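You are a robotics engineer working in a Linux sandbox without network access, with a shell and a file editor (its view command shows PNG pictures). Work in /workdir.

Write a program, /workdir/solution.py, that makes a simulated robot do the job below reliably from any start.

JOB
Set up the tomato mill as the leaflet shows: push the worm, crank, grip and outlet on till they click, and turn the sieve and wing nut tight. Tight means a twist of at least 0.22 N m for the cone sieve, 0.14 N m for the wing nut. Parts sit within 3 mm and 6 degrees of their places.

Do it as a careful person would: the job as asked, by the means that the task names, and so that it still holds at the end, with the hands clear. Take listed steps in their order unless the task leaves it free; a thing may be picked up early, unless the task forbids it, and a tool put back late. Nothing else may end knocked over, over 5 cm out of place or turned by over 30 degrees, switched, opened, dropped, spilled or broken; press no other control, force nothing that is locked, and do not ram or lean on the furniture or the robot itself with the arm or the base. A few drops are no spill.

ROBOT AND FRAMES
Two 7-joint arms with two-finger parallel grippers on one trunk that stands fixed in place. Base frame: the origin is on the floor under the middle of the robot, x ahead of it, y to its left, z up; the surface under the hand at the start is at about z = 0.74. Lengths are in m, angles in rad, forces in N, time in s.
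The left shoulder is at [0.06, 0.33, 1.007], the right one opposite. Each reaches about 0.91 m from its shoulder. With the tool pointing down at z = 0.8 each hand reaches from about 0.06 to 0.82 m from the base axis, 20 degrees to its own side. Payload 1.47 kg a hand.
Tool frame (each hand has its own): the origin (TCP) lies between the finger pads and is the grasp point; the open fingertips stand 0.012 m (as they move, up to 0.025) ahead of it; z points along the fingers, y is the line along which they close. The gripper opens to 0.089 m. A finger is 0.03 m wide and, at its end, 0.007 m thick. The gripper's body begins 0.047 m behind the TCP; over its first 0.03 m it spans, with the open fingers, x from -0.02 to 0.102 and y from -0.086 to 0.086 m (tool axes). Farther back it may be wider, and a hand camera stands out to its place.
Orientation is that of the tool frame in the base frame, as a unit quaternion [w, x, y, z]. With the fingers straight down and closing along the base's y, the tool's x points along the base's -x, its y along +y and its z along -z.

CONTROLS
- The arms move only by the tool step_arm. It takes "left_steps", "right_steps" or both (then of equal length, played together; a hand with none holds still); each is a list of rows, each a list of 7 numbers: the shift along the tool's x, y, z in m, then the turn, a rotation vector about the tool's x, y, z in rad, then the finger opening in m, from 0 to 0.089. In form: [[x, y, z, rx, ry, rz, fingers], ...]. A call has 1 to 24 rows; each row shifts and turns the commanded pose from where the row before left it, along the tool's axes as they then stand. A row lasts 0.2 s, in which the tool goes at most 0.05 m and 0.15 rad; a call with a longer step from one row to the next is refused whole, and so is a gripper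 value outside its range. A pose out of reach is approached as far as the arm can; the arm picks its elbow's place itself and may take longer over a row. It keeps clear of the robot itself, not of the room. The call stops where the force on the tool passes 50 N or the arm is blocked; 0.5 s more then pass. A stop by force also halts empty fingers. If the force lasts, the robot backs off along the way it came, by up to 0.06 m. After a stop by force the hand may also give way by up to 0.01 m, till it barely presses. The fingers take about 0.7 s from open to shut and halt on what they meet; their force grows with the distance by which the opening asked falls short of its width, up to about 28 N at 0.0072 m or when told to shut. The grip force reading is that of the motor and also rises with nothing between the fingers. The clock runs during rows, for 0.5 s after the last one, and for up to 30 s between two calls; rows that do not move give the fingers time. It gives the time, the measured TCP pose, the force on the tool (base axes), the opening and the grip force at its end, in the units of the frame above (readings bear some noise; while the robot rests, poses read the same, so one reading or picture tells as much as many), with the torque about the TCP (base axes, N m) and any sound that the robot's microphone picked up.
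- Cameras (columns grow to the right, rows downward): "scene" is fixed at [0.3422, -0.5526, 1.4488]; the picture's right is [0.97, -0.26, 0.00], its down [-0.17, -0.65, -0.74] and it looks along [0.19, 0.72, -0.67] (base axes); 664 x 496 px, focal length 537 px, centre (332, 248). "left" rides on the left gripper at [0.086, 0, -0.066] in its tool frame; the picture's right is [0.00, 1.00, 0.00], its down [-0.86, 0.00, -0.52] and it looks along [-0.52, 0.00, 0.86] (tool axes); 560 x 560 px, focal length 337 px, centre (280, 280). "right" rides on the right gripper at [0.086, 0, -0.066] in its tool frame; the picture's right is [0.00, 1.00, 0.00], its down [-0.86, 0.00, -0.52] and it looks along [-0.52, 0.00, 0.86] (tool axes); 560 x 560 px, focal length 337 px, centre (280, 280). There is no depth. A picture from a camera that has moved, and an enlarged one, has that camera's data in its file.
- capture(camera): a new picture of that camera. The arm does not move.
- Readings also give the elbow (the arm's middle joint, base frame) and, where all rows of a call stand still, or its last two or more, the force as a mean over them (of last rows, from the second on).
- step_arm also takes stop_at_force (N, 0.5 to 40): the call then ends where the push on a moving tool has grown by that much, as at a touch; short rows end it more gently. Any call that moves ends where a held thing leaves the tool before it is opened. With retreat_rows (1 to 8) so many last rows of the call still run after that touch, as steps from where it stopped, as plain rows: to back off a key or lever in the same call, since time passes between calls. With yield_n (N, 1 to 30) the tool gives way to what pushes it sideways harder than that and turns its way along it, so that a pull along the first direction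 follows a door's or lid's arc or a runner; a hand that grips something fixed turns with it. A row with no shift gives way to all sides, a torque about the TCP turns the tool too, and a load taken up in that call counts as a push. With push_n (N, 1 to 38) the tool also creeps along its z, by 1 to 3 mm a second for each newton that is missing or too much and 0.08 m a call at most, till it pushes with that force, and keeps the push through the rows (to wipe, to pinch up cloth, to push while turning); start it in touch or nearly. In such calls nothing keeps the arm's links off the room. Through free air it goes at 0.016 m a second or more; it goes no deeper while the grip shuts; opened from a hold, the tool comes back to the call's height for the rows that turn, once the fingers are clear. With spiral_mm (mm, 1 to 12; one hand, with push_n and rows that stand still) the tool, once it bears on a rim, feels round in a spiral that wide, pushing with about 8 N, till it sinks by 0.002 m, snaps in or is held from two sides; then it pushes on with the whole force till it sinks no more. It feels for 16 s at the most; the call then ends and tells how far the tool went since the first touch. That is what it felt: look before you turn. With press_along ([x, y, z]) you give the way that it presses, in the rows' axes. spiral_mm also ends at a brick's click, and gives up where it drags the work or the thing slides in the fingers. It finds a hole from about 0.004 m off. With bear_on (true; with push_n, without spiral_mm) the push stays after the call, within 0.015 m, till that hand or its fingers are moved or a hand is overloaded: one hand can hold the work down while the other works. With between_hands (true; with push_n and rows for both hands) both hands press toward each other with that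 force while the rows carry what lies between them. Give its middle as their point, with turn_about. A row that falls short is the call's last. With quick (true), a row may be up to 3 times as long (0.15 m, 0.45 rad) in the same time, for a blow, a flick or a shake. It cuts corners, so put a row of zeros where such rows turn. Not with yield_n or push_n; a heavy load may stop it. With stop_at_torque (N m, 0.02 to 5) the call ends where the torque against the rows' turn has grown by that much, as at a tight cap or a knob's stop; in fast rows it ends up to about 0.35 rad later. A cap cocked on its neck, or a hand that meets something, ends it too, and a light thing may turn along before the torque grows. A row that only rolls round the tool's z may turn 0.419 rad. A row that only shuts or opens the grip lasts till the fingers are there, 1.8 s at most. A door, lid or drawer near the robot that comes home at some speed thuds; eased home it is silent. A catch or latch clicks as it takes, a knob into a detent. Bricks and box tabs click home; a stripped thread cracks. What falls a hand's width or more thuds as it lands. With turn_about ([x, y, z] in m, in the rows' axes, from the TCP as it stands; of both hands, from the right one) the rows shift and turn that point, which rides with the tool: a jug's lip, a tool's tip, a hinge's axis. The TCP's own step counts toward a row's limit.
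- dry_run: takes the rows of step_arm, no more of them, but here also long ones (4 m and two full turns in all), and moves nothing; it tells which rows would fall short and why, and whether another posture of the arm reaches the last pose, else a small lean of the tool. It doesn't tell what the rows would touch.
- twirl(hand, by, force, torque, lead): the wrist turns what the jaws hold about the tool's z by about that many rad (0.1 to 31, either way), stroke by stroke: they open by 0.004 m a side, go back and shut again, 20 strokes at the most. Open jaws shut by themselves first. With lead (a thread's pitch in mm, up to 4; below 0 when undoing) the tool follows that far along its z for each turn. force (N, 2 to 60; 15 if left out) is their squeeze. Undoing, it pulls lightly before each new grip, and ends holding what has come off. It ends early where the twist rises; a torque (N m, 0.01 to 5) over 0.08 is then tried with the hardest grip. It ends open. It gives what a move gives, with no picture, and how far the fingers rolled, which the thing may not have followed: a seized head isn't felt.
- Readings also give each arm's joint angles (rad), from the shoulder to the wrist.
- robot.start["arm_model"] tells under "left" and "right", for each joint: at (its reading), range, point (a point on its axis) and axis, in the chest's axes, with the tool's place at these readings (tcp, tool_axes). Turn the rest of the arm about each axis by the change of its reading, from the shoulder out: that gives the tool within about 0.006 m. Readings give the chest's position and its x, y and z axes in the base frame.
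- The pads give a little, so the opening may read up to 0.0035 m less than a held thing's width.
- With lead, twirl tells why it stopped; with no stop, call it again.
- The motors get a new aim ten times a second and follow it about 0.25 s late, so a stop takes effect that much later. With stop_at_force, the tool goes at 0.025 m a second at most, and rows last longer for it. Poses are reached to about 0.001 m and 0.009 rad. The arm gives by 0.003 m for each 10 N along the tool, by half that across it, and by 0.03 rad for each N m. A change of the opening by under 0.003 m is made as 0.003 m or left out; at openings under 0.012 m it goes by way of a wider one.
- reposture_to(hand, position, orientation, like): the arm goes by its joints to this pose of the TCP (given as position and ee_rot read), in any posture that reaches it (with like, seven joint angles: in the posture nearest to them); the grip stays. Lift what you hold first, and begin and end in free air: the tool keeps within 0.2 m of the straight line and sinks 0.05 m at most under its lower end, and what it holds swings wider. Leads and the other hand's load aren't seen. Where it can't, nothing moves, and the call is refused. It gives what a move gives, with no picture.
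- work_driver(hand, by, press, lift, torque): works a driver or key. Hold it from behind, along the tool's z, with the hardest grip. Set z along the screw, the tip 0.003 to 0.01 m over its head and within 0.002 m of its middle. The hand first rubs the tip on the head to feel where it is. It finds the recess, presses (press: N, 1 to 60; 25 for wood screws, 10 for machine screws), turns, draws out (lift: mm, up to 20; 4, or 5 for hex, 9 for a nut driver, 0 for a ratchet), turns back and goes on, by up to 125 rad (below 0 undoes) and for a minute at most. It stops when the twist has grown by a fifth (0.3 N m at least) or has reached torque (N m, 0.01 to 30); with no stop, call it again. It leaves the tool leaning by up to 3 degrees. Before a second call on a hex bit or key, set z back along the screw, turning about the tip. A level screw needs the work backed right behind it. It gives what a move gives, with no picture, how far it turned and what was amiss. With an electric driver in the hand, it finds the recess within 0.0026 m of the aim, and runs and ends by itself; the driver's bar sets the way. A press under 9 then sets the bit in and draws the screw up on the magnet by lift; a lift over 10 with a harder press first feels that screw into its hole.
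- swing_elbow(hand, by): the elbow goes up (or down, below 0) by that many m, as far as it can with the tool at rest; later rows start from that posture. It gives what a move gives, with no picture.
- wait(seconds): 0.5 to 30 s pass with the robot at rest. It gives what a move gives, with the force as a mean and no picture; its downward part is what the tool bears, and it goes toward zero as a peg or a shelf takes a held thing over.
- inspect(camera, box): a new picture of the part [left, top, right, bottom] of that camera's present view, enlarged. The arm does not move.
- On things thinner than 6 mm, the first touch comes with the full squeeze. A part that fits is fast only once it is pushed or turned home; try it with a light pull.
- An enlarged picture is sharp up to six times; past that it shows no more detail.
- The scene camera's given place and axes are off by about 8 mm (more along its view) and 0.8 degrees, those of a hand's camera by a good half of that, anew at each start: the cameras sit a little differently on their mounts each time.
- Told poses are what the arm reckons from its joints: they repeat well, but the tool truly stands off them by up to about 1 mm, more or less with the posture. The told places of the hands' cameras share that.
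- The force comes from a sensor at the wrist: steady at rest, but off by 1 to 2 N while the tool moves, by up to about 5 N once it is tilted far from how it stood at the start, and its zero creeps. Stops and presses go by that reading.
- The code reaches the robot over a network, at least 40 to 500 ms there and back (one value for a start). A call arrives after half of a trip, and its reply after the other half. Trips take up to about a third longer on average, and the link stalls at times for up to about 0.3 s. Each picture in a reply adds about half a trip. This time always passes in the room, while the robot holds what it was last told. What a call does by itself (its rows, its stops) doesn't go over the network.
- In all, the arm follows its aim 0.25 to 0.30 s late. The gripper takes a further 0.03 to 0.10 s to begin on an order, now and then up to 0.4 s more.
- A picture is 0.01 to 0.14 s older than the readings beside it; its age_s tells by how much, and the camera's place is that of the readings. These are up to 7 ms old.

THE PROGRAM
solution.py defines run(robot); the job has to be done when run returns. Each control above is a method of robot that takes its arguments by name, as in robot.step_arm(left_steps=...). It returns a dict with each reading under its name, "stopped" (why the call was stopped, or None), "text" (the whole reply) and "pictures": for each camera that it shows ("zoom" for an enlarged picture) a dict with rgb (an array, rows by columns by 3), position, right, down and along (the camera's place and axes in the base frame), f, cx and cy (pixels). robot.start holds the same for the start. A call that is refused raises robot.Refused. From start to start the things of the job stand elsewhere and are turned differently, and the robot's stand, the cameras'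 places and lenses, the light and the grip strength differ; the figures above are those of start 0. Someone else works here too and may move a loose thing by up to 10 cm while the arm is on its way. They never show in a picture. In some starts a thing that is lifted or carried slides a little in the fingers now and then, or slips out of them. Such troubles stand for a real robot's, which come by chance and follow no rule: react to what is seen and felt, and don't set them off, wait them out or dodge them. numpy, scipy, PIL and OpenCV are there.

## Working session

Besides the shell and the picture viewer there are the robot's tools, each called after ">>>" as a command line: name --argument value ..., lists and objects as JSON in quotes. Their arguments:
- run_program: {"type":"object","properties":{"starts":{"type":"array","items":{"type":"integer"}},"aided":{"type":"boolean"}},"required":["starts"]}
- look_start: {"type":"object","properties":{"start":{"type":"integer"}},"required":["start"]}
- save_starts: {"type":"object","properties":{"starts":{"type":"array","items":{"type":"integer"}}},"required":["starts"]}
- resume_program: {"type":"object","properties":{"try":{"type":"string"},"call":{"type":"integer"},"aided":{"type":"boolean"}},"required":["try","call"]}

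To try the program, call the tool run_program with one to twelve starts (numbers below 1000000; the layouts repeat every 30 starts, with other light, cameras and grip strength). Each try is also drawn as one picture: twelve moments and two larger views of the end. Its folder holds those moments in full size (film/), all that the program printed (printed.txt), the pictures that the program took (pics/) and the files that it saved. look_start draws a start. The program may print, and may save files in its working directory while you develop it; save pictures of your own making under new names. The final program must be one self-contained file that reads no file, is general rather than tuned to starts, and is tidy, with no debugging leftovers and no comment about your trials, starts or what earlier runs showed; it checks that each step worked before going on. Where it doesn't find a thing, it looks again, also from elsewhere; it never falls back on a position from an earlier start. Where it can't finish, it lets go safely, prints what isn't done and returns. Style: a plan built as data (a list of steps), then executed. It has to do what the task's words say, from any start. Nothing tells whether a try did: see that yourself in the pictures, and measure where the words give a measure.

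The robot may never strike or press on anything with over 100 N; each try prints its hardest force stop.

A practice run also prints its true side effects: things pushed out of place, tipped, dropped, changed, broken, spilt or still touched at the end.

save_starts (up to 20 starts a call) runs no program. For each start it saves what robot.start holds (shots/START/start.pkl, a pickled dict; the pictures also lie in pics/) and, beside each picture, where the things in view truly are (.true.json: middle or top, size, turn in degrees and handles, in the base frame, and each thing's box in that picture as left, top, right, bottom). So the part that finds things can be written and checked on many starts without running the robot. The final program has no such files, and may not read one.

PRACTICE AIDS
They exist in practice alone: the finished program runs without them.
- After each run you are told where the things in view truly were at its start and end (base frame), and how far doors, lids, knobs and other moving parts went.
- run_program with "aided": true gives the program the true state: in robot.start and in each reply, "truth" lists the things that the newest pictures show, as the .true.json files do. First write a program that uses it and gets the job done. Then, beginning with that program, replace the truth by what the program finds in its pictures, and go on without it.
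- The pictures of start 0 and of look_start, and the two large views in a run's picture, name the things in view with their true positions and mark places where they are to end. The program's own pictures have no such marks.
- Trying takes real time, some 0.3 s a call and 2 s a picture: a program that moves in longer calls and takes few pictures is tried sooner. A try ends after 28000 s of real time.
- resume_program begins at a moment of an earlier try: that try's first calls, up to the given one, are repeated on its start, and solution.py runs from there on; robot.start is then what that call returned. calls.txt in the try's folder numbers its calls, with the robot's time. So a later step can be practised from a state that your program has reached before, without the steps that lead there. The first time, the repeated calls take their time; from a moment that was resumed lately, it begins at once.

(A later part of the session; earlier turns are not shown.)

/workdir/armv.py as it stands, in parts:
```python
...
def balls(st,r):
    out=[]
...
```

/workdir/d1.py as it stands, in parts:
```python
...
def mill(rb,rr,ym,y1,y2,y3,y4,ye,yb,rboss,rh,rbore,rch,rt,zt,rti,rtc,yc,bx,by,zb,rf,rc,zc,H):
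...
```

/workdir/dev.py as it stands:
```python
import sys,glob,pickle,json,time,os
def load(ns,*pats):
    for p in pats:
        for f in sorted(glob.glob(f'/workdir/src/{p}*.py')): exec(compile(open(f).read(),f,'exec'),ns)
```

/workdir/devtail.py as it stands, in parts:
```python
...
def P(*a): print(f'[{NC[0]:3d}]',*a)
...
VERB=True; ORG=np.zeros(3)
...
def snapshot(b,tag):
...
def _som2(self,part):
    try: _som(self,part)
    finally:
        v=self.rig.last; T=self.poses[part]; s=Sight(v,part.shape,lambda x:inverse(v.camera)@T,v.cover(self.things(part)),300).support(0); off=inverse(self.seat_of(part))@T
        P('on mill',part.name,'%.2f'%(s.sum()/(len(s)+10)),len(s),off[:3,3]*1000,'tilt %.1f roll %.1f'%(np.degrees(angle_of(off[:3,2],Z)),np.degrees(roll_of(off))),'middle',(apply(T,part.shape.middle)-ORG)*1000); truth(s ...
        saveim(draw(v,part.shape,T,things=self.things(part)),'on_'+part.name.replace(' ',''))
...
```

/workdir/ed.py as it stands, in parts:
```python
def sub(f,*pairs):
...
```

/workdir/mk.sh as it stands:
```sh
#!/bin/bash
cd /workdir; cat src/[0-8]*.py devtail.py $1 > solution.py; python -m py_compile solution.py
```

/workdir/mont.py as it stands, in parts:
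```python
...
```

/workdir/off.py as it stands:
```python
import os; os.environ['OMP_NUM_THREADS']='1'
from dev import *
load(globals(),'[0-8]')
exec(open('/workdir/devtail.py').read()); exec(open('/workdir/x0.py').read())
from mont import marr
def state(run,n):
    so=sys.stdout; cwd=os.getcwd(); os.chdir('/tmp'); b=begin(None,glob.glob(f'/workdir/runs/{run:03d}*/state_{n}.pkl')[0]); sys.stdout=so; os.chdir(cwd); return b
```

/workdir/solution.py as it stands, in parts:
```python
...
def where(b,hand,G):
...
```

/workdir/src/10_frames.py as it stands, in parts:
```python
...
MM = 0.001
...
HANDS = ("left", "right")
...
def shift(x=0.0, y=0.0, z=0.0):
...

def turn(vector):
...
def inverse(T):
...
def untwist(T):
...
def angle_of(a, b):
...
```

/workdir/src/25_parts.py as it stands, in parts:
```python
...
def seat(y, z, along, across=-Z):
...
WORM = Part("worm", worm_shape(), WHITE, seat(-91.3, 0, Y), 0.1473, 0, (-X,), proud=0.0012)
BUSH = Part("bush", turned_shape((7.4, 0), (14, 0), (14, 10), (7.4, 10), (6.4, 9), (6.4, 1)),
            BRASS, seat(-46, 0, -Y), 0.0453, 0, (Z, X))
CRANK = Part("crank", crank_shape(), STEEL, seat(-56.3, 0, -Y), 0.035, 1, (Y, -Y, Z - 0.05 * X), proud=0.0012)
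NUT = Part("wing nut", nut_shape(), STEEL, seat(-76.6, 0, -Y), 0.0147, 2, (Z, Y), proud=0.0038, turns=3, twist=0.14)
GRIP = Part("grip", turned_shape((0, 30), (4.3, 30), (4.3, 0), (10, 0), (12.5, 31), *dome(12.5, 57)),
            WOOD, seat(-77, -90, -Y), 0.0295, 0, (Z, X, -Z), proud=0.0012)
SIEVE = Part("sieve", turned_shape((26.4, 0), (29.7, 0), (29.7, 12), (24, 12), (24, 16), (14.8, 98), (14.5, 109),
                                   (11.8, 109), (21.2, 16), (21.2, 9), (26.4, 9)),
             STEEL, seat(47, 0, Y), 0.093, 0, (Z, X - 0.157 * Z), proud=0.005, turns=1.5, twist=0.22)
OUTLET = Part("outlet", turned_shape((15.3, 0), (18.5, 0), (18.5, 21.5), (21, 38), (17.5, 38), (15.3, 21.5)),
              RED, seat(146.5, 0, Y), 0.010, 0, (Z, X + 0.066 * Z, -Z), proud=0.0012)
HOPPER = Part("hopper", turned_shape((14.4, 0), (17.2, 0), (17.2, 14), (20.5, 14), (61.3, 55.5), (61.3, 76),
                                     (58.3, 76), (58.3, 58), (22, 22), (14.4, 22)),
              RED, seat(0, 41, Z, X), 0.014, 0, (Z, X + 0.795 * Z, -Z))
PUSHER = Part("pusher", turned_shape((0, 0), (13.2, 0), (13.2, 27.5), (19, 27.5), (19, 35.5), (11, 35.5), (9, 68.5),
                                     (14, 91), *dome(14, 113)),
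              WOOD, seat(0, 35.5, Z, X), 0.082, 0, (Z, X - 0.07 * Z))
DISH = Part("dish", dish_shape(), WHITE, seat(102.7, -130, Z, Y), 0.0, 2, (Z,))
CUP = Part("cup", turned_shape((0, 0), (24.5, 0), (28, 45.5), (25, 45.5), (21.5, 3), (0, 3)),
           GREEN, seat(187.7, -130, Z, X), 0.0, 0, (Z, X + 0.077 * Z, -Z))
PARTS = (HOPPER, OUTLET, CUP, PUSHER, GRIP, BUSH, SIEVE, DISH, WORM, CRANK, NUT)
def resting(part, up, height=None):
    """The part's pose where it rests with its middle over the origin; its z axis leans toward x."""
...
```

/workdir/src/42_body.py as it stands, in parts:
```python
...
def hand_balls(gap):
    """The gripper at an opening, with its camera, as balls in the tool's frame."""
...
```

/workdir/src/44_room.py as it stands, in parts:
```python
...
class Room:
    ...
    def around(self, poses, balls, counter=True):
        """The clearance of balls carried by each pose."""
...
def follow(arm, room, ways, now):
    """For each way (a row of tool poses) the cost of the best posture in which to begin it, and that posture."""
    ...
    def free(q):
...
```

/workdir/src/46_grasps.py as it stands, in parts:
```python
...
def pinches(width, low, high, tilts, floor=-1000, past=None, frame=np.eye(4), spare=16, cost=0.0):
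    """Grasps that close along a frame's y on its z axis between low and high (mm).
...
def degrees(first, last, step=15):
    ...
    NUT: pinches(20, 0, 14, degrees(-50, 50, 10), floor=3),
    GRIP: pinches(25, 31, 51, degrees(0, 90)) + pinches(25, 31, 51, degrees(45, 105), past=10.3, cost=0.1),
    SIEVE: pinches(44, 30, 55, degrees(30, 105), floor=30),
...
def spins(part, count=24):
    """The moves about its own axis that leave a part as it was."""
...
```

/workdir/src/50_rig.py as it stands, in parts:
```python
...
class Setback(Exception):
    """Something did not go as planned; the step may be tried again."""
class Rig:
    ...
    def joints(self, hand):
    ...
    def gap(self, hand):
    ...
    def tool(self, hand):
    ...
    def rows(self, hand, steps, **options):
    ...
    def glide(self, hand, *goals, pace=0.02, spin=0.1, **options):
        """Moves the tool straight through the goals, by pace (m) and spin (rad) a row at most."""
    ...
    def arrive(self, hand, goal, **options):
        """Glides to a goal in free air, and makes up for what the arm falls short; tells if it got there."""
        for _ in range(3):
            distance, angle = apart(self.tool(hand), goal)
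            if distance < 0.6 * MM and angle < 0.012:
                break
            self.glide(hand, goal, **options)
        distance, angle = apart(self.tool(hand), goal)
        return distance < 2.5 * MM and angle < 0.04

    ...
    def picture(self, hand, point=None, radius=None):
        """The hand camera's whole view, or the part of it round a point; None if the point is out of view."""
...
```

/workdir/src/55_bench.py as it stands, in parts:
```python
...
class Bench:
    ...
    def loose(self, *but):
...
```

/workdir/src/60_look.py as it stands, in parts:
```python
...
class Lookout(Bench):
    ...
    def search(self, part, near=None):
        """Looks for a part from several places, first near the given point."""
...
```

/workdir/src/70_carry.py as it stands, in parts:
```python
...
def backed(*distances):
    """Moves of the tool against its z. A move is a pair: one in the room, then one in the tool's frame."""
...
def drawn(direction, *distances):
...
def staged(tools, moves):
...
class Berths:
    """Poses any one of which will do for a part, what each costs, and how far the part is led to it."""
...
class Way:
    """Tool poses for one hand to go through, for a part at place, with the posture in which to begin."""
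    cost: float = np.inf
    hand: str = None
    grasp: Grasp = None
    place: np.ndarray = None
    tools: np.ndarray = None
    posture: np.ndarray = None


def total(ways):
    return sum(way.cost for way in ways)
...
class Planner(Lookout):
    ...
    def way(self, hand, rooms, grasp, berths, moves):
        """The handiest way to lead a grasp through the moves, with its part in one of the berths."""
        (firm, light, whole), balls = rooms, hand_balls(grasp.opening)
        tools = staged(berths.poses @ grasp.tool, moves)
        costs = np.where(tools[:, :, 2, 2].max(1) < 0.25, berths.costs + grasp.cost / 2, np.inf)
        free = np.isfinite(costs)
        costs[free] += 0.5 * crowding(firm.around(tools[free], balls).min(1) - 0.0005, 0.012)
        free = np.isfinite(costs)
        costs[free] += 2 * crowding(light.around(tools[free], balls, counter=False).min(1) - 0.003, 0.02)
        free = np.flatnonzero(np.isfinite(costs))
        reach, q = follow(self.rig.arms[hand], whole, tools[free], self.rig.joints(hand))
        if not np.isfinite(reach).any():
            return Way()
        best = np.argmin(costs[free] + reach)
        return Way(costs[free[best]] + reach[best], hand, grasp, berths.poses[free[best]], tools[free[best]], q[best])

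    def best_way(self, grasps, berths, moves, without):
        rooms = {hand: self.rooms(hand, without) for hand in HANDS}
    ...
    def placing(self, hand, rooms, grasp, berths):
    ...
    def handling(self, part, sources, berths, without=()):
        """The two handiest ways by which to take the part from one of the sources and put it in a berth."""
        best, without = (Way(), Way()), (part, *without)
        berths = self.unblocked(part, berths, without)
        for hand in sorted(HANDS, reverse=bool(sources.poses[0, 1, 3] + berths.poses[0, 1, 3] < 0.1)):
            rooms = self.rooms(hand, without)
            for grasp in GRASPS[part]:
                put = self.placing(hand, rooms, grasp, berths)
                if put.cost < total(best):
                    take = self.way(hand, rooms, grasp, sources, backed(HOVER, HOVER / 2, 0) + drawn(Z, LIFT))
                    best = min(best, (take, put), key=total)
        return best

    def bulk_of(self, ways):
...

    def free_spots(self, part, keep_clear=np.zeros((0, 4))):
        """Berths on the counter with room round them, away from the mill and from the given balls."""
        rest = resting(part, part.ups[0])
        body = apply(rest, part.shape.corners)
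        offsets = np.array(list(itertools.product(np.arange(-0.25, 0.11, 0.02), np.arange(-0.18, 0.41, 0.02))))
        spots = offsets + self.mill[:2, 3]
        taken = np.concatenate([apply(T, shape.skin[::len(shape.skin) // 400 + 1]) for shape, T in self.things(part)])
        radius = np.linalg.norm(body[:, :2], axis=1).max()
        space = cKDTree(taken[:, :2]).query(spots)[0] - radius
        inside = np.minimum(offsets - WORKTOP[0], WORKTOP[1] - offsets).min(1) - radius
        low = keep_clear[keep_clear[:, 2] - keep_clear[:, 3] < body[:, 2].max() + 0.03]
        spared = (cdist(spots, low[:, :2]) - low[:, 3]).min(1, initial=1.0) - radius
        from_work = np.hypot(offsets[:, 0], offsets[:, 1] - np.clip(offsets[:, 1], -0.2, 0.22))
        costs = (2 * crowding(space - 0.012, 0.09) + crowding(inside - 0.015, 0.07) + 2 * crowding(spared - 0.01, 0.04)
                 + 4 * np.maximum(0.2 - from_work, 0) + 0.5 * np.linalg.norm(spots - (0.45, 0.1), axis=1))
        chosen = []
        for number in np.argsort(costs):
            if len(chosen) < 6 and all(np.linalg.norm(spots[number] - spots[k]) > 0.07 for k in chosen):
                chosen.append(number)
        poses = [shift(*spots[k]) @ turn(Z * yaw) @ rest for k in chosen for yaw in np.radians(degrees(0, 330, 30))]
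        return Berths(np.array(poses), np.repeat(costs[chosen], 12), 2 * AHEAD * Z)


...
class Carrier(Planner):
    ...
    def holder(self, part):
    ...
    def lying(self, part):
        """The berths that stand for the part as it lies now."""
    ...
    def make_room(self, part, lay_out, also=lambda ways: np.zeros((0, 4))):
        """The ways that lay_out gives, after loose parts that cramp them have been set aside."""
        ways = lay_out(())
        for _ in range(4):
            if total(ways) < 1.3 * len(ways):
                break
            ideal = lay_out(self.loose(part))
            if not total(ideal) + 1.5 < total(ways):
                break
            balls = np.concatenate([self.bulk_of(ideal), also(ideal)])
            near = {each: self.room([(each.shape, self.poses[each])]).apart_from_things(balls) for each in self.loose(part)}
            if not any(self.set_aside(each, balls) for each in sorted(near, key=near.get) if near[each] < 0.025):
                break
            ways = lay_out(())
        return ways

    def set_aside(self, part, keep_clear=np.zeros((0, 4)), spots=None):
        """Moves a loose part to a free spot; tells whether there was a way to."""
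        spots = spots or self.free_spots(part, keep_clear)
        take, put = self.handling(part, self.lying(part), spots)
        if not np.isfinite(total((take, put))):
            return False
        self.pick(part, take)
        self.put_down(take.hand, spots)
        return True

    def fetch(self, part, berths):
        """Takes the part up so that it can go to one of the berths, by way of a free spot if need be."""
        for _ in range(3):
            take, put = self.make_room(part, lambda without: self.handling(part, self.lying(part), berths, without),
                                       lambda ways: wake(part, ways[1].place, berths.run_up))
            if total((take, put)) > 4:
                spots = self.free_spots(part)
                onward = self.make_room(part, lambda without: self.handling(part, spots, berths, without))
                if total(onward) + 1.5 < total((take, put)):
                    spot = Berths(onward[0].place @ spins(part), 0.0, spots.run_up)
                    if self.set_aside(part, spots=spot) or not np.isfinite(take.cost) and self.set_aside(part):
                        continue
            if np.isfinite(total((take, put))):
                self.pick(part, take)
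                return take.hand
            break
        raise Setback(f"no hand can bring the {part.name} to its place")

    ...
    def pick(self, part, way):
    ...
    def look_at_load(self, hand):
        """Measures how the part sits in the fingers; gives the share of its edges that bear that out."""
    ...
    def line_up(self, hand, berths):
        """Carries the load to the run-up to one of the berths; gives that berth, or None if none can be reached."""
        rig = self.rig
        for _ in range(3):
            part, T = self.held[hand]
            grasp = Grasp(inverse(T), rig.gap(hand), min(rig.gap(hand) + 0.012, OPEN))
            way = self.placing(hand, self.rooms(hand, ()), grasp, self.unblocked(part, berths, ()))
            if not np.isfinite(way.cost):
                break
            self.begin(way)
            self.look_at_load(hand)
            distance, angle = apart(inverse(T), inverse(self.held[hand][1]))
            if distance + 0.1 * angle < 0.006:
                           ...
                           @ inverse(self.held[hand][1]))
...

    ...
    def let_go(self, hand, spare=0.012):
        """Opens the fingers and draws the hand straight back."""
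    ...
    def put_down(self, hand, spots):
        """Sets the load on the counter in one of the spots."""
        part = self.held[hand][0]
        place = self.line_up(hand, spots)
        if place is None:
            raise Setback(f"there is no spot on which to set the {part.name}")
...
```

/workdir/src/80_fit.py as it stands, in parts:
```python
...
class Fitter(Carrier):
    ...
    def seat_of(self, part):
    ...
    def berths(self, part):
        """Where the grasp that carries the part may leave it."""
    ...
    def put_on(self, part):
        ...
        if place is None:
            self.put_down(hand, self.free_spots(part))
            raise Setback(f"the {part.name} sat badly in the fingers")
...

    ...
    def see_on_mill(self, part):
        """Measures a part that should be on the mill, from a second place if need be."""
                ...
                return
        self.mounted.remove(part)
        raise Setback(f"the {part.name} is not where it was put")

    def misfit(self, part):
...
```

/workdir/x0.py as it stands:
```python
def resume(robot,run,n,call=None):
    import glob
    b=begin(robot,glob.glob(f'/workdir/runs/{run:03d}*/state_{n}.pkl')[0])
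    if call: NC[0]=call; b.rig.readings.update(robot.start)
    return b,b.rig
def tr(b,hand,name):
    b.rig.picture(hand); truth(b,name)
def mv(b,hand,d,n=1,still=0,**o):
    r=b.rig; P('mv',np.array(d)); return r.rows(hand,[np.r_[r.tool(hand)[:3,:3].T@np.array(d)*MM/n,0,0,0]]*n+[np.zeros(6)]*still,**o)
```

```bash
cd /workdir && cat ed.py && python - <<'E'
from ed import *
f='src/70_carry.py'
s=open(f).read()
def rep(a,b):
    global s
    assert s.count(a)==1,(s.count(a),a); s=s.replace(a,b)
rep('''    posture: np.ndarray = None

''','''    posture: np.ndarray = None
    each: np.ndarray = np.inf   # what the way would cost with each of the berths that were on offer

''')
rep('''        if not np.isfinite(reach).any():
            return Way()
        best = np.argmin(costs[free] + reach)
        return Way(costs[free[best]] + reach[best], hand, grasp, berths.poses[free[best]], tools[free[best]], q[best])
''','''        if not np.isfinite(reach).any():
            return Way()
        costs[free] += reach
        best = np.argmin(costs)
        return Way(costs[best], hand, grasp, berths.poses[best], tools[best], q[np.argmin(costs[free])], costs)
''')
rep('''        best, without = (Way(), Way()), (part, *without)
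''','''        best, each, without = (Way(), Way()), np.inf, (part, *without)
''')
rep('''                    best = min(best, (take, put), key=total)
        return best
''','''                    best, each = min(best, (take, put), key=total), np.minimum(each, take.each + put.cost)
        best[0].each = each
        return best
''')
rep('''    def free_spots(self, part, keep_clear=np.zeros((0, 4))):
        """Berths on the counter with room round them, away from the mill and from the given balls."""
        rest = resting(part, part.ups[0])
''','''    def free_spots(self, part, up, keep_clear=np.zeros((0, 4))):
        """Berths on the counter with room round them, away from the mill and from the given balls."""
        rest = resting(part, up)
''')
rep('''    def set_aside(self, part, keep_clear=np.zeros((0, 4)), spots=None):
        """Moves a loose part to a free spot; tells whether there was a way to."""
        spots = spots or self.free_spots(part, keep_clear)
        take, put = self.handling(part, self.lying(part), spots)
        if not np.isfinite(total((take, put))):
            return False
        self.pick(part, take)
        self.put_down(take.hand, spots)
        return True
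''','''    def set_aside(self, part, choices, worth=np.inf):
        """Moves a loose part to the handiest of several sets of spots, if that is worth it; tells whether it was."""
        options = [(self.handling(part, self.lying(part), spots), spots) for spots in choices]
        (take, put), spots = min(options, key=lambda option: total(option[0]))
        if not total((take, put)) < worth:
            return False
        self.pick(part, take)
        self.put_down(take.hand, spots)
        return True

    def stopovers(self, part, berths):
        """For each way that the part can rest: free spots, at the cost of going on from there to the berths."""
        for up in part.ups:
            spots = self.free_spots(part, up)
            take, _ = self.make_room(part, lambda without: self.handling(part, spots, berths, without))
            looks = spots.poses[:, :3, 0 if part.sides else 2:].reshape(len(spots.poses), -1)
            yield Berths(spots.poses, np.where(cdist(looks, looks) < 1e-4, take.each, np.inf).min(1), spots.run_up)
''')
rep('''            if not any(self.set_aside(each, balls) for each in sorted(near, key=near.get) if near[each] < 0.025):
''','''            if not any(self.set_aside(each, [self.free_spots(each, each.ups[0], balls)])
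                       for each in sorted(near, key=near.get) if near[each] < 0.025):
''')
rep('''            if total((take, put)) > 4:
                spots = self.free_spots(part)
                onward = self.make_room(part, lambda without: self.handling(part, spots, berths, without))
                if total(onward) + 1.5 < total((take, put)):
                    spot = Berths(onward[0].place @ spins(part), 0.0, spots.run_up)
                    if self.set_aside(part, spots=spot) or not np.isfinite(take.cost) and self.set_aside(part):
                        continue
''','''            if total((take, put)) > 4 and self.set_aside(part, self.stopovers(part, berths), total((take, put))):
                continue
''')
open(f,'w').write(s)
f='src/80_fit.py'; s=open(f).read()
rep("self.free_spots(part))","self.free_spots(part, part.ups[0]))")
open(f,'w').write(s)
E
cat > t9.py <<'E'
from off import *
np.set_printoptions(precision=2,suppress=True,linewidth=200)
b=state(32,353); r=b.rig
b.poses[NUT]=b.mill@NUT.seat@turn(Z*np.radians(234))
for part in (GRIP,SIEVE,OUTLET,HOPPER,PUSHER,CUP,DISH):
    w=b.handling(part,b.lying(part),b.berths(part))
    b.handling(part,b.lying(part),b.berths(part),b.loose(part))
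    if part is GRIP:
        for sp in b.stopovers(part,b.berths(part)):
            print(sp.costs.reshape(-1,12).min(1)); b.handling(part,b.lying(part),sp)
    b.poses[part]=b.seat_of(part); b.mounted.append(part)
E
python t9.py
```

```text
def sub(f,*pairs):
    f='/workdir/'+f; s=open(f).read()
    for a,b in zip(pairs[::2],pairs[1::2]):
        assert s.count(a)==1,(f,s.count(a),a)
        s=s.replace(a,b)
    open(f,'w').write(s)
def span(f,a,b,new):
    f='/workdir/'+f; s=open(f).read(); i=s.index(a); j=s.index(b,i+1) if b else len(s)
    open(f,'w').write(s[:i]+new+s[j:])
[353] < handling (grip . .) (Way(inf) Way(inf)) cpu 0.6
[353] < handling (grip . . (hopper outlet cup pusher sieve dish)) (Way(inf) Way(inf)) cpu 0.4
[353] < handling (grip . . ()) (Way(inf) Way(inf)) cpu 0.3
[353] < handling (grip . . (hopper outlet cup pusher sieve dish)) (Way(inf) Way(inf)) cpu 0.4
[inf inf inf inf inf inf]
[353] < handling (grip . .) (Way(inf) Way(inf)) cpu 0.1
[353] < handling (grip . . ()) (Way(0.90 right w25 tilt75 at [-210.    8. -118.] z [ 0.    0.26 -0.97]) Way(0.73 right w25 tilt75 at [ -0. -78. -90.] z [ 0.48  0.26 -0.84])) cpu 0.5
[1.63 2.05 2.43 2.59 2.56  inf]
[353] < handling (grip . .) (Way(2.89 left w25 tilt60 at [  56. -149. -130.] z [ 0.84  0.22 -0.5 ]) Way(2.19 left w25 tilt60 at [-235.  -34. -118.] z [-0.43 -0.25 -0.87])) cpu 4.5
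[353] < handling (grip . . ()) (Way(inf) Way(inf)) cpu 0.3
[353] < handling (grip . . (hopper outlet cup pusher sieve dish)) (Way(inf) Way(inf)) cpu 0.4
[inf inf inf inf inf inf]
[353] < handling (grip . .) (Way(inf) Way(inf)) cpu 0.1
[353] < handling (sieve . .) (Way(0.13 left w44 tilt45 at [-136.  219. -130.] z [ 0.18  0.68 -0.71]) Way(0.27 left w44 tilt45 at [ 0. 52. -0.] z [-0.   -0.71 -0.71])) cpu 0.9
[353] < handling (sieve . . (hopper outlet cup pusher dish)) (Way(0.23 left w44 tilt75 at [-136.  219. -130.] z [ 0.25  0.93 -0.26]) Way(0.12 left w44 tilt75 at [ 0. 52. -0.] z [-0.   -0.26 -0.97])) cpu 0.9
[353] < handling (outlet . .) (Way(0.43 left w42 tilt60 at [ -19.  121. -130.] z [ 0.84  0.22 -0.5 ]) Way(0.23 left w42 tilt60 at [  0. 148.  -0.] z [-0.   -0.5  -0.87])) cpu 1.3
[353] < handling (outlet . . (hopper cup pusher dish)) (Way(0.40 left w42 tilt60 at [ -19.  121. -130.] z [ 0.84 -0.22 -0.5 ]) Way(0.23 left w42 tilt60 at [  0. 148.  -0.] z [-0.   -0.5  -0.87])) cpu 1.3
[353] < handling (hopper . .) (Way(0.08 left w5 tilt30 at [-215.  371. -131.] z [-0.25  0.43 -0.87]) Way(0.12 left w5 tilt30 at [-0.  0. 41.] z [ 0.43 -0.25 -0.87])) cpu 1.6
[353] < handling (hopper . . (cup pusher dish)) (Way(0.08 left w5 tilt30 at [-215.  371. -131.] z [-0.25  0.43 -0.87]) Way(0.12 left w5 tilt30 at [-0.  0. 41.] z [ 0.43 -0.25 -0.87])) cpu 1.6
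[353] < handling (pusher . .) (Way(0.11 left w28 tilt30 at [-153. -138. -130.] z [-0.   -0.5  -0.87]) Way(0.10 left w28 tilt30 at [-0.  0. 35.] z [ 0.25 -0.43 -0.87])) cpu 3.5
[353] < handling (pusher . . (cup dish)) (Way(0.11 left w28 tilt30 at [-153. -138. -130.] z [-0.   -0.5  -0.87]) Way(0.10 left w28 tilt30 at [-0.  0. 35.] z [ 0.25 -0.43 -0.87])) cpu 3.4
[353] < handling (cup . .) (Way(1.03 left w7 tilt30 at [  71.  102. -130.] z [-0.   -0.5  -0.87]) Way(1.53 left w7 tilt30 at [   0.  188. -130.] z [-0.   -0.5  -0.87])) cpu 0.6
[353] < handling (cup . . (dish)) (Way(1.03 left w7 tilt30 at [  71.  102. -130.] z [-0.   -0.5  -0.87]) Way(0.69 left w7 tilt30 at [   0.  188. -130.] z [ 0.25 -0.43 -0.87])) cpu 0.7
[353] < handling (dish . .) (Way(0.52 left w4 tilt45 at [   8.  279. -130.] z [ 0.63 -0.33 -0.71]) Way(0.80 left w4 tilt45 at [   0.  103. -130.] z [ 0.71 -0.   -0.71])) cpu 0.4
[353] < handling (dish . . ()) (Way(0.52 left w4 tilt45 at [   8.  279. -130.] z [ 0.63 -0.33 -0.71]) Way(0.80 left w4 tilt45 at [   0.  103. -130.] z [ 0.71 -0.   -0.71])) cpu 0.4
```

```bash
cd /workdir && python - <<'E'
from ed import *
sub('src/70_carry.py',"for spots in choices]","for spots in list(choices)]")
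E
cat > src/85_plan.py <<'E'
# ---------------------------------------------------------------- the plan

TRIES = 7


@dataclass
class Step:
    words: str
    part: Part
    actions: tuple      # methods of the Fitter; each raises a Setback if it did not work


PLAN = [
    Step("push the worm in till it clicks", WORM, ("put_on", "lead_on", "click", "check")),
    Step("slide the bush on the shaft", BUSH, ("put_on", "check")),
    Step("push the crank on till it clicks", CRANK, ("put_on", "hang", "click", "check")),
    Step("turn the wing nut tight", NUT, ("put_on", "tighten", "check")),
    Step("push the grip on till it clicks", GRIP, ("put_on", "click", "check")),
    Step("turn the sieve tight", SIEVE, ("put_on", "tighten", "check")),
    Step("push the outlet on till it clicks", OUTLET, ("put_on", "click", "check")),
    Step("set the hopper in the throat", HOPPER, ("put_on", "check")),
    Step("stand the pusher in the hopper", PUSHER, ("put_on", "check")),
    Step("set the cup under the outlet", CUP, ("put_on", "check")),
    Step("set the dish under the sieve", DISH, ("put_on", "check")),
]


def carry_out(fitter, step):
    """Goes through a step's actions, and takes them up again after a setback; tells whether it is done."""
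    done, upset = 0, False
    for _ in range(TRIES):
        try:
            if upset:
                fitter.take_stock(step.part)
            done *= step.part in fitter.mounted
            for action in step.actions[done:]:
                getattr(fitter, action)(step.part)
                done += 1
            return True
        except Setback as setback:
            print(f"{step.words}: {setback}")
            upset = True
    return False


E
python - <<'E'
from ed import *
s=open('/workdir/src/80_fit.py').read().rstrip('\n')+'''

    def take_stock(self, part):
        """After a setback: makes sure where everything is, and that no hand holds another part than this one."""
        for hand, (load, _) in list(self.held.items()):
            if self.rig.gap(hand) < 1.2 * MM or self.look_at_load(hand) < 0.25:
                self.let_go(hand)
                self.find_again(load)
            elif load is not part:
                self.put_down(hand, self.free_spots(load, load.ups[0]))
        for each in PARTS:
            if each not in self.poses and not self.holder(each):
                self.search(each)

    def find_again(self, part):
        if part in self.mounted:
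            self.see_on_mill(part)
        else:
            self.search(part, self.poses[part][:3, 3])


'''
open('/workdir/src/80_fit.py','w').write(s)
sub('src/80_fit.py','''        self.mounted.remove(part)
        raise Setback(f"the {part.name} is not where''','''        self.mounted.remove(part)
        del self.poses[part]
        raise Setback(f"the {part.name} is not where''')
sub('devtail.py',"v=self.rig.last; T=self.poses[part];","v=self.rig.last; T=self.poses.get(part,self.seat_of(part));")
E
cat >> x0.py <<'E'
def steps(b,first,last=99,tries=1):
    global TRIES; TRIES=tries
    for st in PLAN[first:last+1]:
        P('=====',st.words)
        try: ok=carry_out(b,st)
        except Exception: traceback.print_exc(file=sys.stdout); ok=False
        snapshot(b,st.part.name+(' done' if ok else ' FAILED'))
        if not ok: break
E
cat > e3.py <<'E'
def run(robot):
    b,r=resume(robot,32,353,392)
    for h in HANDS: r.picture(h)
    b.poses[NUT]=b.mill@NUT.seat@turn(Z*np.radians(234))
    P([(h,r.gap(h),r.asked[h],r.tool(h)[:3,3]-ORG) for h in HANDS])
    h=min(HANDS,key=lambda h:np.linalg.norm(r.tool(h)[:3,3]-ORG)); r.asked[h]=r.gap(h)
    r.glide(h,r.tool(h)@shift(z=-0.06)); snapshot(b,'nut done')
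    steps(b,4,4)
E
./mk.sh "x0.py e3.py"
```

```text
(no output)
```

>>> resume_program --try "032_start0" --call 392 --aided true

```text
start 0: the program ran to its end; ended at 728 s after 20 calls; force stops 0; side effects: tm grip is still touched; picture: runs/033_start0/film.png
truly, at the start (base frame, m): brass bush middle [0.642, -0.152, 0.745], turned -152.0 degrees; red hopper middle [0.436, 0.39, 0.778], turned 28.0 degrees; beech pusher middle [0.498, -0.118, 0.796], turned 177.0 degrees; sauce dish middle [0.657, 0.298, 0.758], turned 63.0 degrees; skin cup middle [0.721, 0.121, 0.763], turned 150.0 degrees; white worm middle [0.431, 0.171, 0.766], turned 88.0 degrees; cone sieve middle [0.515, 0.238, 0.794], turned 110.0 degrees; skin outlet middle [0.631, 0.141, 0.759], turned -26.0 degrees; mill crank middle [0.501, -0.019, 0.752], turned -9.0 degrees; wing nut middle [0.377, -0.178, 0.753], turned 72.0 degrees; crank grip middle [0.706, -0.129, 0.768], turned -20.0 degrees; oak stave middle [0.545, -0.249, 0.801], turned -180.0 degrees; worm rest middle [0.43, 0.16, 0.751], turned -92.0 degrees
truly, at the end (base frame, m): brass bush middle [0.65, -0.032, 0.87], turned -180.0 degrees; red hopper middle [0.436, 0.39, 0.778], turned 28.0 degrees; beech pusher middle [0.498, -0.118, 0.796], turned 177.0 degrees; sauce dish middle [0.657, 0.298, 0.758], turned 63.0 degrees; skin cup middle [0.721, 0.121, 0.763], turned 150.0 degrees; white worm middle [0.65, 0.044, 0.87], turned -180.0 degrees; cone sieve middle [0.515, 0.238, 0.794], turned 110.0 degrees; mill crank middle [0.65, -0.062, 0.825], turned 180.0 degrees; wing nut middle [0.65, -0.07, 0.87], turned -180.0 degrees; crank grip middle [0.707, -0.129, 0.809], turned -20.0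 degrees; oak stave middle [0.705, -0.249, 0.801], turned -180.0 degrees; oak stave middle [0.665, -0.249, 0.801], turned -180.0 degrees; oak stave middle [0.625, -0.249, 0.801], turned -180.0 degrees; oak stave middle [0.585, -0.249, 0.801], turned -180.0 degrees; oak stave middle [0.705, -0.301, 0.801], turned -180.0 degrees; oak stave middle [0.665, -0.301, 0.801], turned -180.0 degrees
```

```bash
cd /workdir && ./sh 230 4 0.6
```

```text
/workdir/runs/033_start0
[394] [(left, 0.0499, 0.05, array([-0.33, 0.33, 0.23])), (right, 0.0557, 0, array([-0. , -0.11, 0. ]))]
 395 t=695.3 r p=[ -6.86 -149.33 48.86] F=[ 0.1 -1.2 0.3] M=[0.1 0.07 0.04] g=55.7/0.1 
[395] SNAPSHOT nut done real 84s cpu 2s
[395] ===== push the grip on till it clicks
[395] > put_on (grip)
[395] < handling (grip . . ()) (Way(inf) Way(inf)) cpu 0.7
[395] < handling (grip . . (hopper outlet cup pusher sieve dish)) (Way(inf) Way(inf)) cpu 0.4
[395] > set_aside (grip . .)
[395] < handling (grip . . ()) (Way(inf) Way(inf)) cpu 0.3
[395] < handling (grip . . (hopper outlet cup pusher sieve dish)) (Way(inf) Way(inf)) cpu 0.4
[395] < handling (grip . . ()) (Way(0.97 right w25 tilt75 at [-185. -34. -118.] z [ 0.22 -0.13 -0.97]) Way(0.90 right w25 tilt75 at [ -0. -78. -90.] z [ 0.48 0.26 -0.84])) cpu 0.5
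[395] < handling (grip . . ()) (Way(inf) Way(inf)) cpu 0.3
[395] < handling (grip . . (hopper outlet cup pusher sieve dish)) (Way(inf) Way(inf)) cpu 0.4
[395] < handling (grip . .) (Way(inf) Way(inf)) cpu 0.1
[395] < handling (grip . .) (Way(2.89 left w25 tilt60 at [ 56. -149. -130.] z [ 0.84 0.22 -0.5 ]) Way(2.59 left w25 tilt60 at [-235. -34. -118.] z [-0.43 -0.25 -0.87])) cpu 4.6
[395] < handling (grip . .) (Way(inf) Way(inf)) cpu 0.1
[395] > pick (grip Way(2.89 left w25 tilt60 at [ 56. -149. -130.] z [ 0.84 0.22 -0.5 ]))
 396 t=706.2 reposture_to r p=[-327.58 -326.44 247.31] F=[ 0.3 -1.1 -0.1] M=[0.08 0.09 0.18] g=55.7/0.0 dq 0.05 
 397 t=707.4 wait r p=[-327.18 -326.54 247.21] F=[ 0.3 -1. -0.2] M=[0.08 0.08 0.17] g=55.7/0.0 
 398 t=708.4 l p=[-330.37 330.18 230.45] F=[-0.1 -0.6 0.7] M=[ 0.1 -0.01 -0.01] g=40.7/0.0 
 399 t=711.2 reposture_to l p=[-96.6 235.04 205.22] F=[ 0.3 -0.5 0.4] M=[0.04 0.06 0.04] g=40.7/0.0 dq 0.01 
 400 t=713.7 reposture_to l p=[ -58.2 -170.69 55.27] F=[-0.7 -0.6 0.7] M=[0.02 0.04 0.05] g=40.7/0.1 dq 0.01 
 401 t=715.6 reposture_to l p=[ -12.28 -166.81 -53.22] F=[-0.3 -0.6 0.7] M=[0.02 0.06 0.06] g=40.7/0.0 dq 0.05 
 402 t=716.8 wait l p=[ -12.18 -166.71 -53.12] F=[-0.4 -0.7 0.7] M=[0.02 0.06 0.06] g=40.7/0.0 
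[403] close_look left grip 0.9 [ 705.81 -129.99 768.55] moved [0.85 0. ]
[404] < glance (left) False cpu 0.1
[404] < glance (right) False cpu 0.1
 405 t=718.7 l p=[ -2.1 -163.91 -58.45] F=[-0.1 -1.1 0.7] M=[0.05 0.07 0.13] g=40.7/0.0 
 406 t=721.4 l {stop_at_force: 5} p=[ 38.6 -152.37 -81.93] F=[-0.4 -0.8 0.3] M=[0.04 0.01 0.08] g=40.7/0.0 
 407 t=723.1 l p=[ 38.1 -153.47 -83.13] F=[-0.4 -0.7 0.4] M=[0.04 0.02 0.07] g=40.7/0.2 
 408 t=724.0 l p=[ 38.6 -152.37 -83.33] F=[-0.4 -0.6 0.6] M=[0.03 0.06 0.06] g=40.7/0.1 
 409 t=724.9 l p=[ 37.9 -154.07 -81.84] F=[-0.3 -0.6 0.7] M=[0.02 0.07 0.07] g=40.7/0.0 
 410 t=726.1 l p=[ 38. -153.77 -82.24] F=[-0.4 -0.7 0.7] M=[0.02 0.06 0.07] g=24.9/28.0 
 411 t=728.0 l p=[ 39.11 -152.84 -42.33] F=[-0.2 -0.9 0.2] M=[0.06 0.03 0.09] g=24.9/28.6 
[412] load grip 0.8922663044270244 change in tool [ 0.56 0.07 -0.09 0.12 -0.02 0.16] middle [ 56.66 -148.41 -60.55]
[412] TRUTH crank grip [ 56.69 -147.35 -61.02] yaw -20.0 tilt 0 {}
[412] > put_down (left .)
[412] > line_up (left .)
push the grip on till it clicks: there is no spot on which to set the grip
[412] SNAPSHOT grip FAILED real 110s cpu 11s
```

```bash
cd /workdir && cat > t11.py <<'E'
from off import *
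np.set_printoptions(precision=2,suppress=True,linewidth=200)
b=state(33,395); r=b.rig
sp=b.free_spots(GRIP,X)
for hand in HANDS:
  rooms=b.rooms(hand,(GRIP,)); firm,light,whole=rooms
  for g in pinches(25,31,51,(30,45,60),past=10.3):
    be=b.lying(GRIP)
    tools=staged(be.poses@g.tool,backed(.06,.03,0)+drawn(Z,.04)); balls=hand_balls(g.opening)
    c=firm.around(tools,balls).min(1); l=light.around(tools,balls,counter=False).min(1)
    reach,q=follow(r.arms[hand],whole,tools,r.joints(hand))
    fe=np.isfinite(reach)&(c>0)
    print(hand,'tilt %.0f'%np.degrees(angle_of(-g.tool[:3,2],Z)),'put %.2f'%b.placing(hand,rooms,g,sp).cost,np.flatnonzero(fe),'clr there',c[fe]*1000,l[fe]*1000,reach[fe])
E
python t11.py
```

```text
left tilt 30 put inf [] clr there [] [] []
left tilt 30 put 0.83 [] clr there [] [] []
left tilt 45 put 0.78 [] clr there [] [] []
left tilt 45 put 0.77 [] clr there [] [] []
left tilt 60 put 0.68 [13] clr there [9.21] [8.04] [1.68]
left tilt 60 put 0.71 [] clr there [] [] []
right tilt 30 put inf [14 15 16] clr there [ 4.35 15.68  2.28] [17.87 15.68  2.28] [0.41 0.35 0.53]
right tilt 30 put 1.03 [14] clr there [4.35] [10.27] [0.54]
right tilt 45 put 1.00 [14] clr there [2.74] [2.74] [1.56]
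right tilt 45 put 0.97 [] clr there [] [] []
right tilt 60 put 0.96 [13] clr there [9.21] [8.04] [1.78]
right tilt 60 put 0.92 [] clr there [] [] []
```

```bash
cd /workdir && cat > e4.py <<'E'
def run(robot):
    global VERB
    b,r=resume(robot,33,412); VERB=False; h='left'
    T0=r.tool(h); c=np.zeros(3)
    for d in [(0,0,0),(0,0,0),(0,0,.3),(0,0,.3),(0,0,.3),(0,0,-.3),(0,0,-.3),(0,0,-.3),(0,.5,0),(0,.5,0),(0,-.5,0),(0,-.5,0),(0,1,0),(0,-1,0),(0,1,0),(0,-1,0),(0,0,0),(0,0,10),(0,0,0),(0,0,10),(0,0,-10),(0,0,10),(0,0,-10),(0,0,10),(0,0,.1),(0,0,.1),(0,0,.1)]:
        r.rows(h,[np.r_[T0[:3,:3].T@np.array(d)*MM,0,0,0]]); c+=d
        P(d,c,(r.tool(h)[:3,3]-T0[:3,3])*1000-c,untwist(inverse(T0)@r.tool(h))[3:]*1000)
E
./mk.sh "x0.py e4.py"
```

```text
(no output)
```

>>> resume_program --try "033_start0" --call 412

```text
start 0: the program ran to its end; ended at 754 s after 27 calls; force stops 0; side effects: tm grip is still touched; picture: runs/034_start0/film.png
truly, at the start (base frame, m): brass bush middle [0.642, -0.152, 0.745], turned -152.0 degrees; red hopper middle [0.436, 0.39, 0.778], turned 28.0 degrees; beech pusher middle [0.498, -0.118, 0.796], turned 177.0 degrees; sauce dish middle [0.657, 0.298, 0.758], turned 63.0 degrees; skin cup middle [0.721, 0.121, 0.763], turned 150.0 degrees; white worm middle [0.431, 0.171, 0.766], turned 88.0 degrees; cone sieve middle [0.515, 0.238, 0.794], turned 110.0 degrees; skin outlet middle [0.631, 0.141, 0.759], turned -26.0 degrees; mill crank middle [0.501, -0.019, 0.752], turned -9.0 degrees; wing nut middle [0.377, -0.178, 0.753], turned 72.0 degrees; crank grip middle [0.706, -0.129, 0.768], turned -20.0 degrees; oak stave middle [0.545, -0.249, 0.801], turned -180.0 degrees; worm rest middle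 [0.43, 0.16, 0.751], turned -92.0 degrees
truly, at the end (base frame, m): brass bush middle [0.65, -0.032, 0.87], turned -180.0 degrees; red hopper middle [0.436, 0.39, 0.778], turned 28.0 degrees; beech pusher middle [0.498, -0.118, 0.796], turned 177.0 degrees; sauce dish middle [0.657, 0.298, 0.758], turned 63.0 degrees; skin cup middle [0.721, 0.121, 0.763], turned 150.0 degrees; white worm middle [0.65, 0.044, 0.87], turned -180.0 degrees; cone sieve middle [0.515, 0.238, 0.794], turned 110.0 degrees; skin outlet middle [0.631, 0.141, 0.759], turned -26.0 degrees; mill crank middle [0.65, -0.062, 0.825], turned 180.0 degrees; wing nut middle [0.65, -0.07, 0.87], turned -180.0 degrees; crank grip middle [0.707, -0.13, 0.829], turned -20.0 degrees; oak stave middle [0.705, -0.249, 0.801], turned -180.0 degrees; oak stave middle [0.665, -0.249, 0.801], turned -180.0 degrees; oak stave middle [0.625, -0.249, 0.801], turned -180.0 degrees; oak stave middle [0.585, -0.249, 0.801], turned -180.0 degrees; oak stave middle [0.705, -0.301, 0.801], turned -180.0 degrees
```

```bash
cd /workdir && ./lg; head -3 runs/033_start0/calls.txt | cut -c1-200; tail -3 runs/033_start0/calls.txt | cut -c1-200
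```

```text
/workdir/runs/034_start0
[413] (0, 0, 0) [0. 0. 0.] [ 0.1 -0. -0.2] [0. 0. 0.]
[414] (0, 0, 0) [0. 0. 0.] [-0. -0.1 -0.2] [0. 0. 0.]
[415] (0, 0, 0.3) [0. 0. 0.3] [ 0.1 -0.2 0.7] [0. 0. 0.]
[416] (0, 0, 0.3) [0. 0. 0.6] [-0. -0.2 0.2] [-2.71 -0.1 0.73]
[417] (0, 0, 0.3) [0. 0. 0.9] [ 0.1 -0.1 -0.1] [0. 0. 0.]
[418] (0, 0, -0.3) [0. 0. 0.6] [ 0.1 -0.1 0.2] [0. 0. 0.]
[419] (0, 0, -0.3) [0. 0. 0.3] [ 0.1 -0.1 0.5] [0. 0. 0.]
[420] (0, 0, -0.3) [ 0. 0. -0.] [ 0.1 -0.1 0.8] [0. 0. 0.]
[421] (0, 0.5, 0) [ 0. 0.5 -0. ] [ 0.1 -0.6 0.8] [0. 0. 0.]
[422] (0, 0.5, 0) [ 0. 1. -0.] [-0. -1.2 0.8] [0. 0. 0.]
[423] (0, -0.5, 0) [ 0. 0.5 -0. ] [ 0.1 -0.6 0.8] [0. 0. 0.]
[424] (0, -0.5, 0) [ 0. 0. -0.] [ 0.1 -0.1 0.8] [0. 0. 0.]
[425] (0, 1, 0) [ 0. 1. -0.] [-0. -1.1 -0.4] [-2.71 -0.1 0.73]
[426] (0, -1, 0) [ 0. 0. -0.] [-0. -0.1 -0.3] [0. 0. 0.]
[427] (0, 1, 0) [ 0. 1. -0.] [-0. -1.1 -0.3] [-2.71 -0.1 0.73]
[428] (0, -1, 0) [ 0. 0. -0.] [-0. -0.1 -0.3] [-2.71 -0.1 0.73]
[429] (0, 0, 0) [ 0. 0. -0.] [-0. -0.1 -0.3] [0. 0. 0.]
[430] (0, 0, 10) [ 0. 0. 10.] [-0.2 -0.2 -0.5] [-2.71 -0.1 0.73]
[431] (0, 0, 0) [ 0. 0. 10.] [-0.1 -0.2 -0.1] [0. 0. 0.]
[432] (0, 0, 10) [ 0. 0. 20.] [-0.1 0.19 -0.4 ] [0. 0. 0.]
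[433] (0, 0, -10) [ 0. 0. 10.] [-0.5 -0.3 0.5] [-2.71 -0.1 0.73]
[434] (0, 0, 10) [ 0. 0. 20.] [-0.1 -0.41 -0. ] [-2.71 -0.1 0.73]
[435] (0, 0, -10) [ 0. 0. 10.] [-0. -1.11 0.7 ] [-2.58 0.9 0.5 ]
[436] (0, 0, 10) [ 0. 0. 20.] [-0.1 -0.31 -0.3 ] [-0.99 0.13 1.72]
[437] (0, 0, 0.1) [ 0. 0. 20.1] [-0.01 -0.61 -0. ] [ 0.13 0.99 -0.23]
[438] (0, 0, 0.1) [ 0. 0. 20.2] [-0.11 -0.61 -0.1 ] [-2.71 -0.1 0.73]
[439] (0, 0, 0.1) [ 0. 0. 20.3] [-0.01 -0.61 -0.2 ] [-2.71 -0.1 0.73]
1 5.4 s reposture_to
2 6.8 s reposture_to
3 8.0 s wait
410 726.1 s step_arm
411 728.0 s step_arm
412 728.2 s inspect
```

```bash
cd /workdir && python - <<'E'
from ed import *
sub('src/50_rig.py',"distance < 0.6 * MM and angle < 0.012","distance < 1.1 * MM and angle < 0.012")
sub('src/46_grasps.py',"pinches(25, 31, 51, degrees(0, 90)) + pinches(25, 31, 51, degrees(45, 105), past=10.3, cost=0.1)",
 "pinches(25, 31, 51, (0, 15)) + pinches(25, 31, 51, (20, 30, 45, 60, 70, 75, 82, 90), past=10.3)")
sub('src/70_carry.py','''        part = self.held[hand][0]
        place = self.line_up(hand, spots)
''','''        part, T = self.held[hand]
        square = 0 if part.sides else np.arctan2(T[1, 0], T[1, 1])
        rolls = np.array([turn(Z * (square + half)) for half in ([0] if part.sides == 1 else (0, np.pi))])
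        place = self.line_up(hand, Berths(np.concatenate(spots.poses[:, None] @ rolls),
                                          np.repeat(spots.costs, len(rolls)), spots.run_up))
''')
E
cat > e3.py <<'E'
def run(robot):
    b,r=resume(robot,33,395)
    steps(b,4,4)
E
./mk.sh "x0.py e3.py"
```

```text
(no output)
```

>>> resume_program --try "033_start0" --call 395 --aided true

```text
start 0: the program ran to its end; ended at 765 s after 39 calls; force stops 0; side effects: none; picture: runs/035_start0/film.png
truly, at the start (base frame, m): brass bush middle [0.642, -0.152, 0.745], turned -152.0 degrees; red hopper middle [0.436, 0.39, 0.778], turned 28.0 degrees; beech pusher middle [0.498, -0.118, 0.796], turned 177.0 degrees; sauce dish middle [0.657, 0.298, 0.758], turned 63.0 degrees; skin cup middle [0.721, 0.121, 0.763], turned 150.0 degrees; white worm middle [0.431, 0.171, 0.766], turned 88.0 degrees; cone sieve middle [0.515, 0.238, 0.794], turned 110.0 degrees; skin outlet middle [0.631, 0.141, 0.759], turned -26.0 degrees; mill crank middle [0.501, -0.019, 0.752], turned -9.0 degrees; wing nut middle [0.377, -0.178, 0.753], turned 72.0 degrees; crank grip middle [0.706, -0.129, 0.768], turned -20.0 degrees; oak stave middle [0.545, -0.249, 0.801], turned -180.0 degrees; worm rest middle [0.43, 0.16, 0.751], turned -92.0 degrees
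truly, at the end (base frame, m): brass bush middle [0.65, -0.032, 0.87], turned -180.0 degrees; red hopper middle [0.436, 0.39, 0.778], turned 28.0 degrees; beech pusher middle [0.498, -0.118, 0.796], turned 177.0 degrees; sauce dish middle [0.657, 0.298, 0.758], turned 63.0 degrees; skin cup middle [0.721, 0.121, 0.763], turned 150.0 degrees; white worm middle [0.65, 0.044, 0.87], turned -180.0 degrees; cone sieve middle [0.515, 0.238, 0.794], turned 110.0 degrees; skin outlet middle [0.631, 0.141, 0.759], turned -26.0 degrees; mill crank middle [0.65, -0.062, 0.825], turned 180.0 degrees; wing nut middle [0.65, -0.07, 0.87], turned -180.0 degrees; crank grip middle [0.537, 0.034, 0.752], turned 141.0 degrees; worm rest middle [0.43, 0.16, 0.751], turned -92.0 degrees; oak stave middle [0.545, -0.249, 0.801], turned -180.0 degrees; oak stave middle [0.585, -0.249, 0.801], turned -180.0 degrees; strainer disc middle [0.44, -0.265, 0.752], turned 90.0 degrees; oak stave middle [0.625, -0.249, 0.801], turned -180.0 degrees
```

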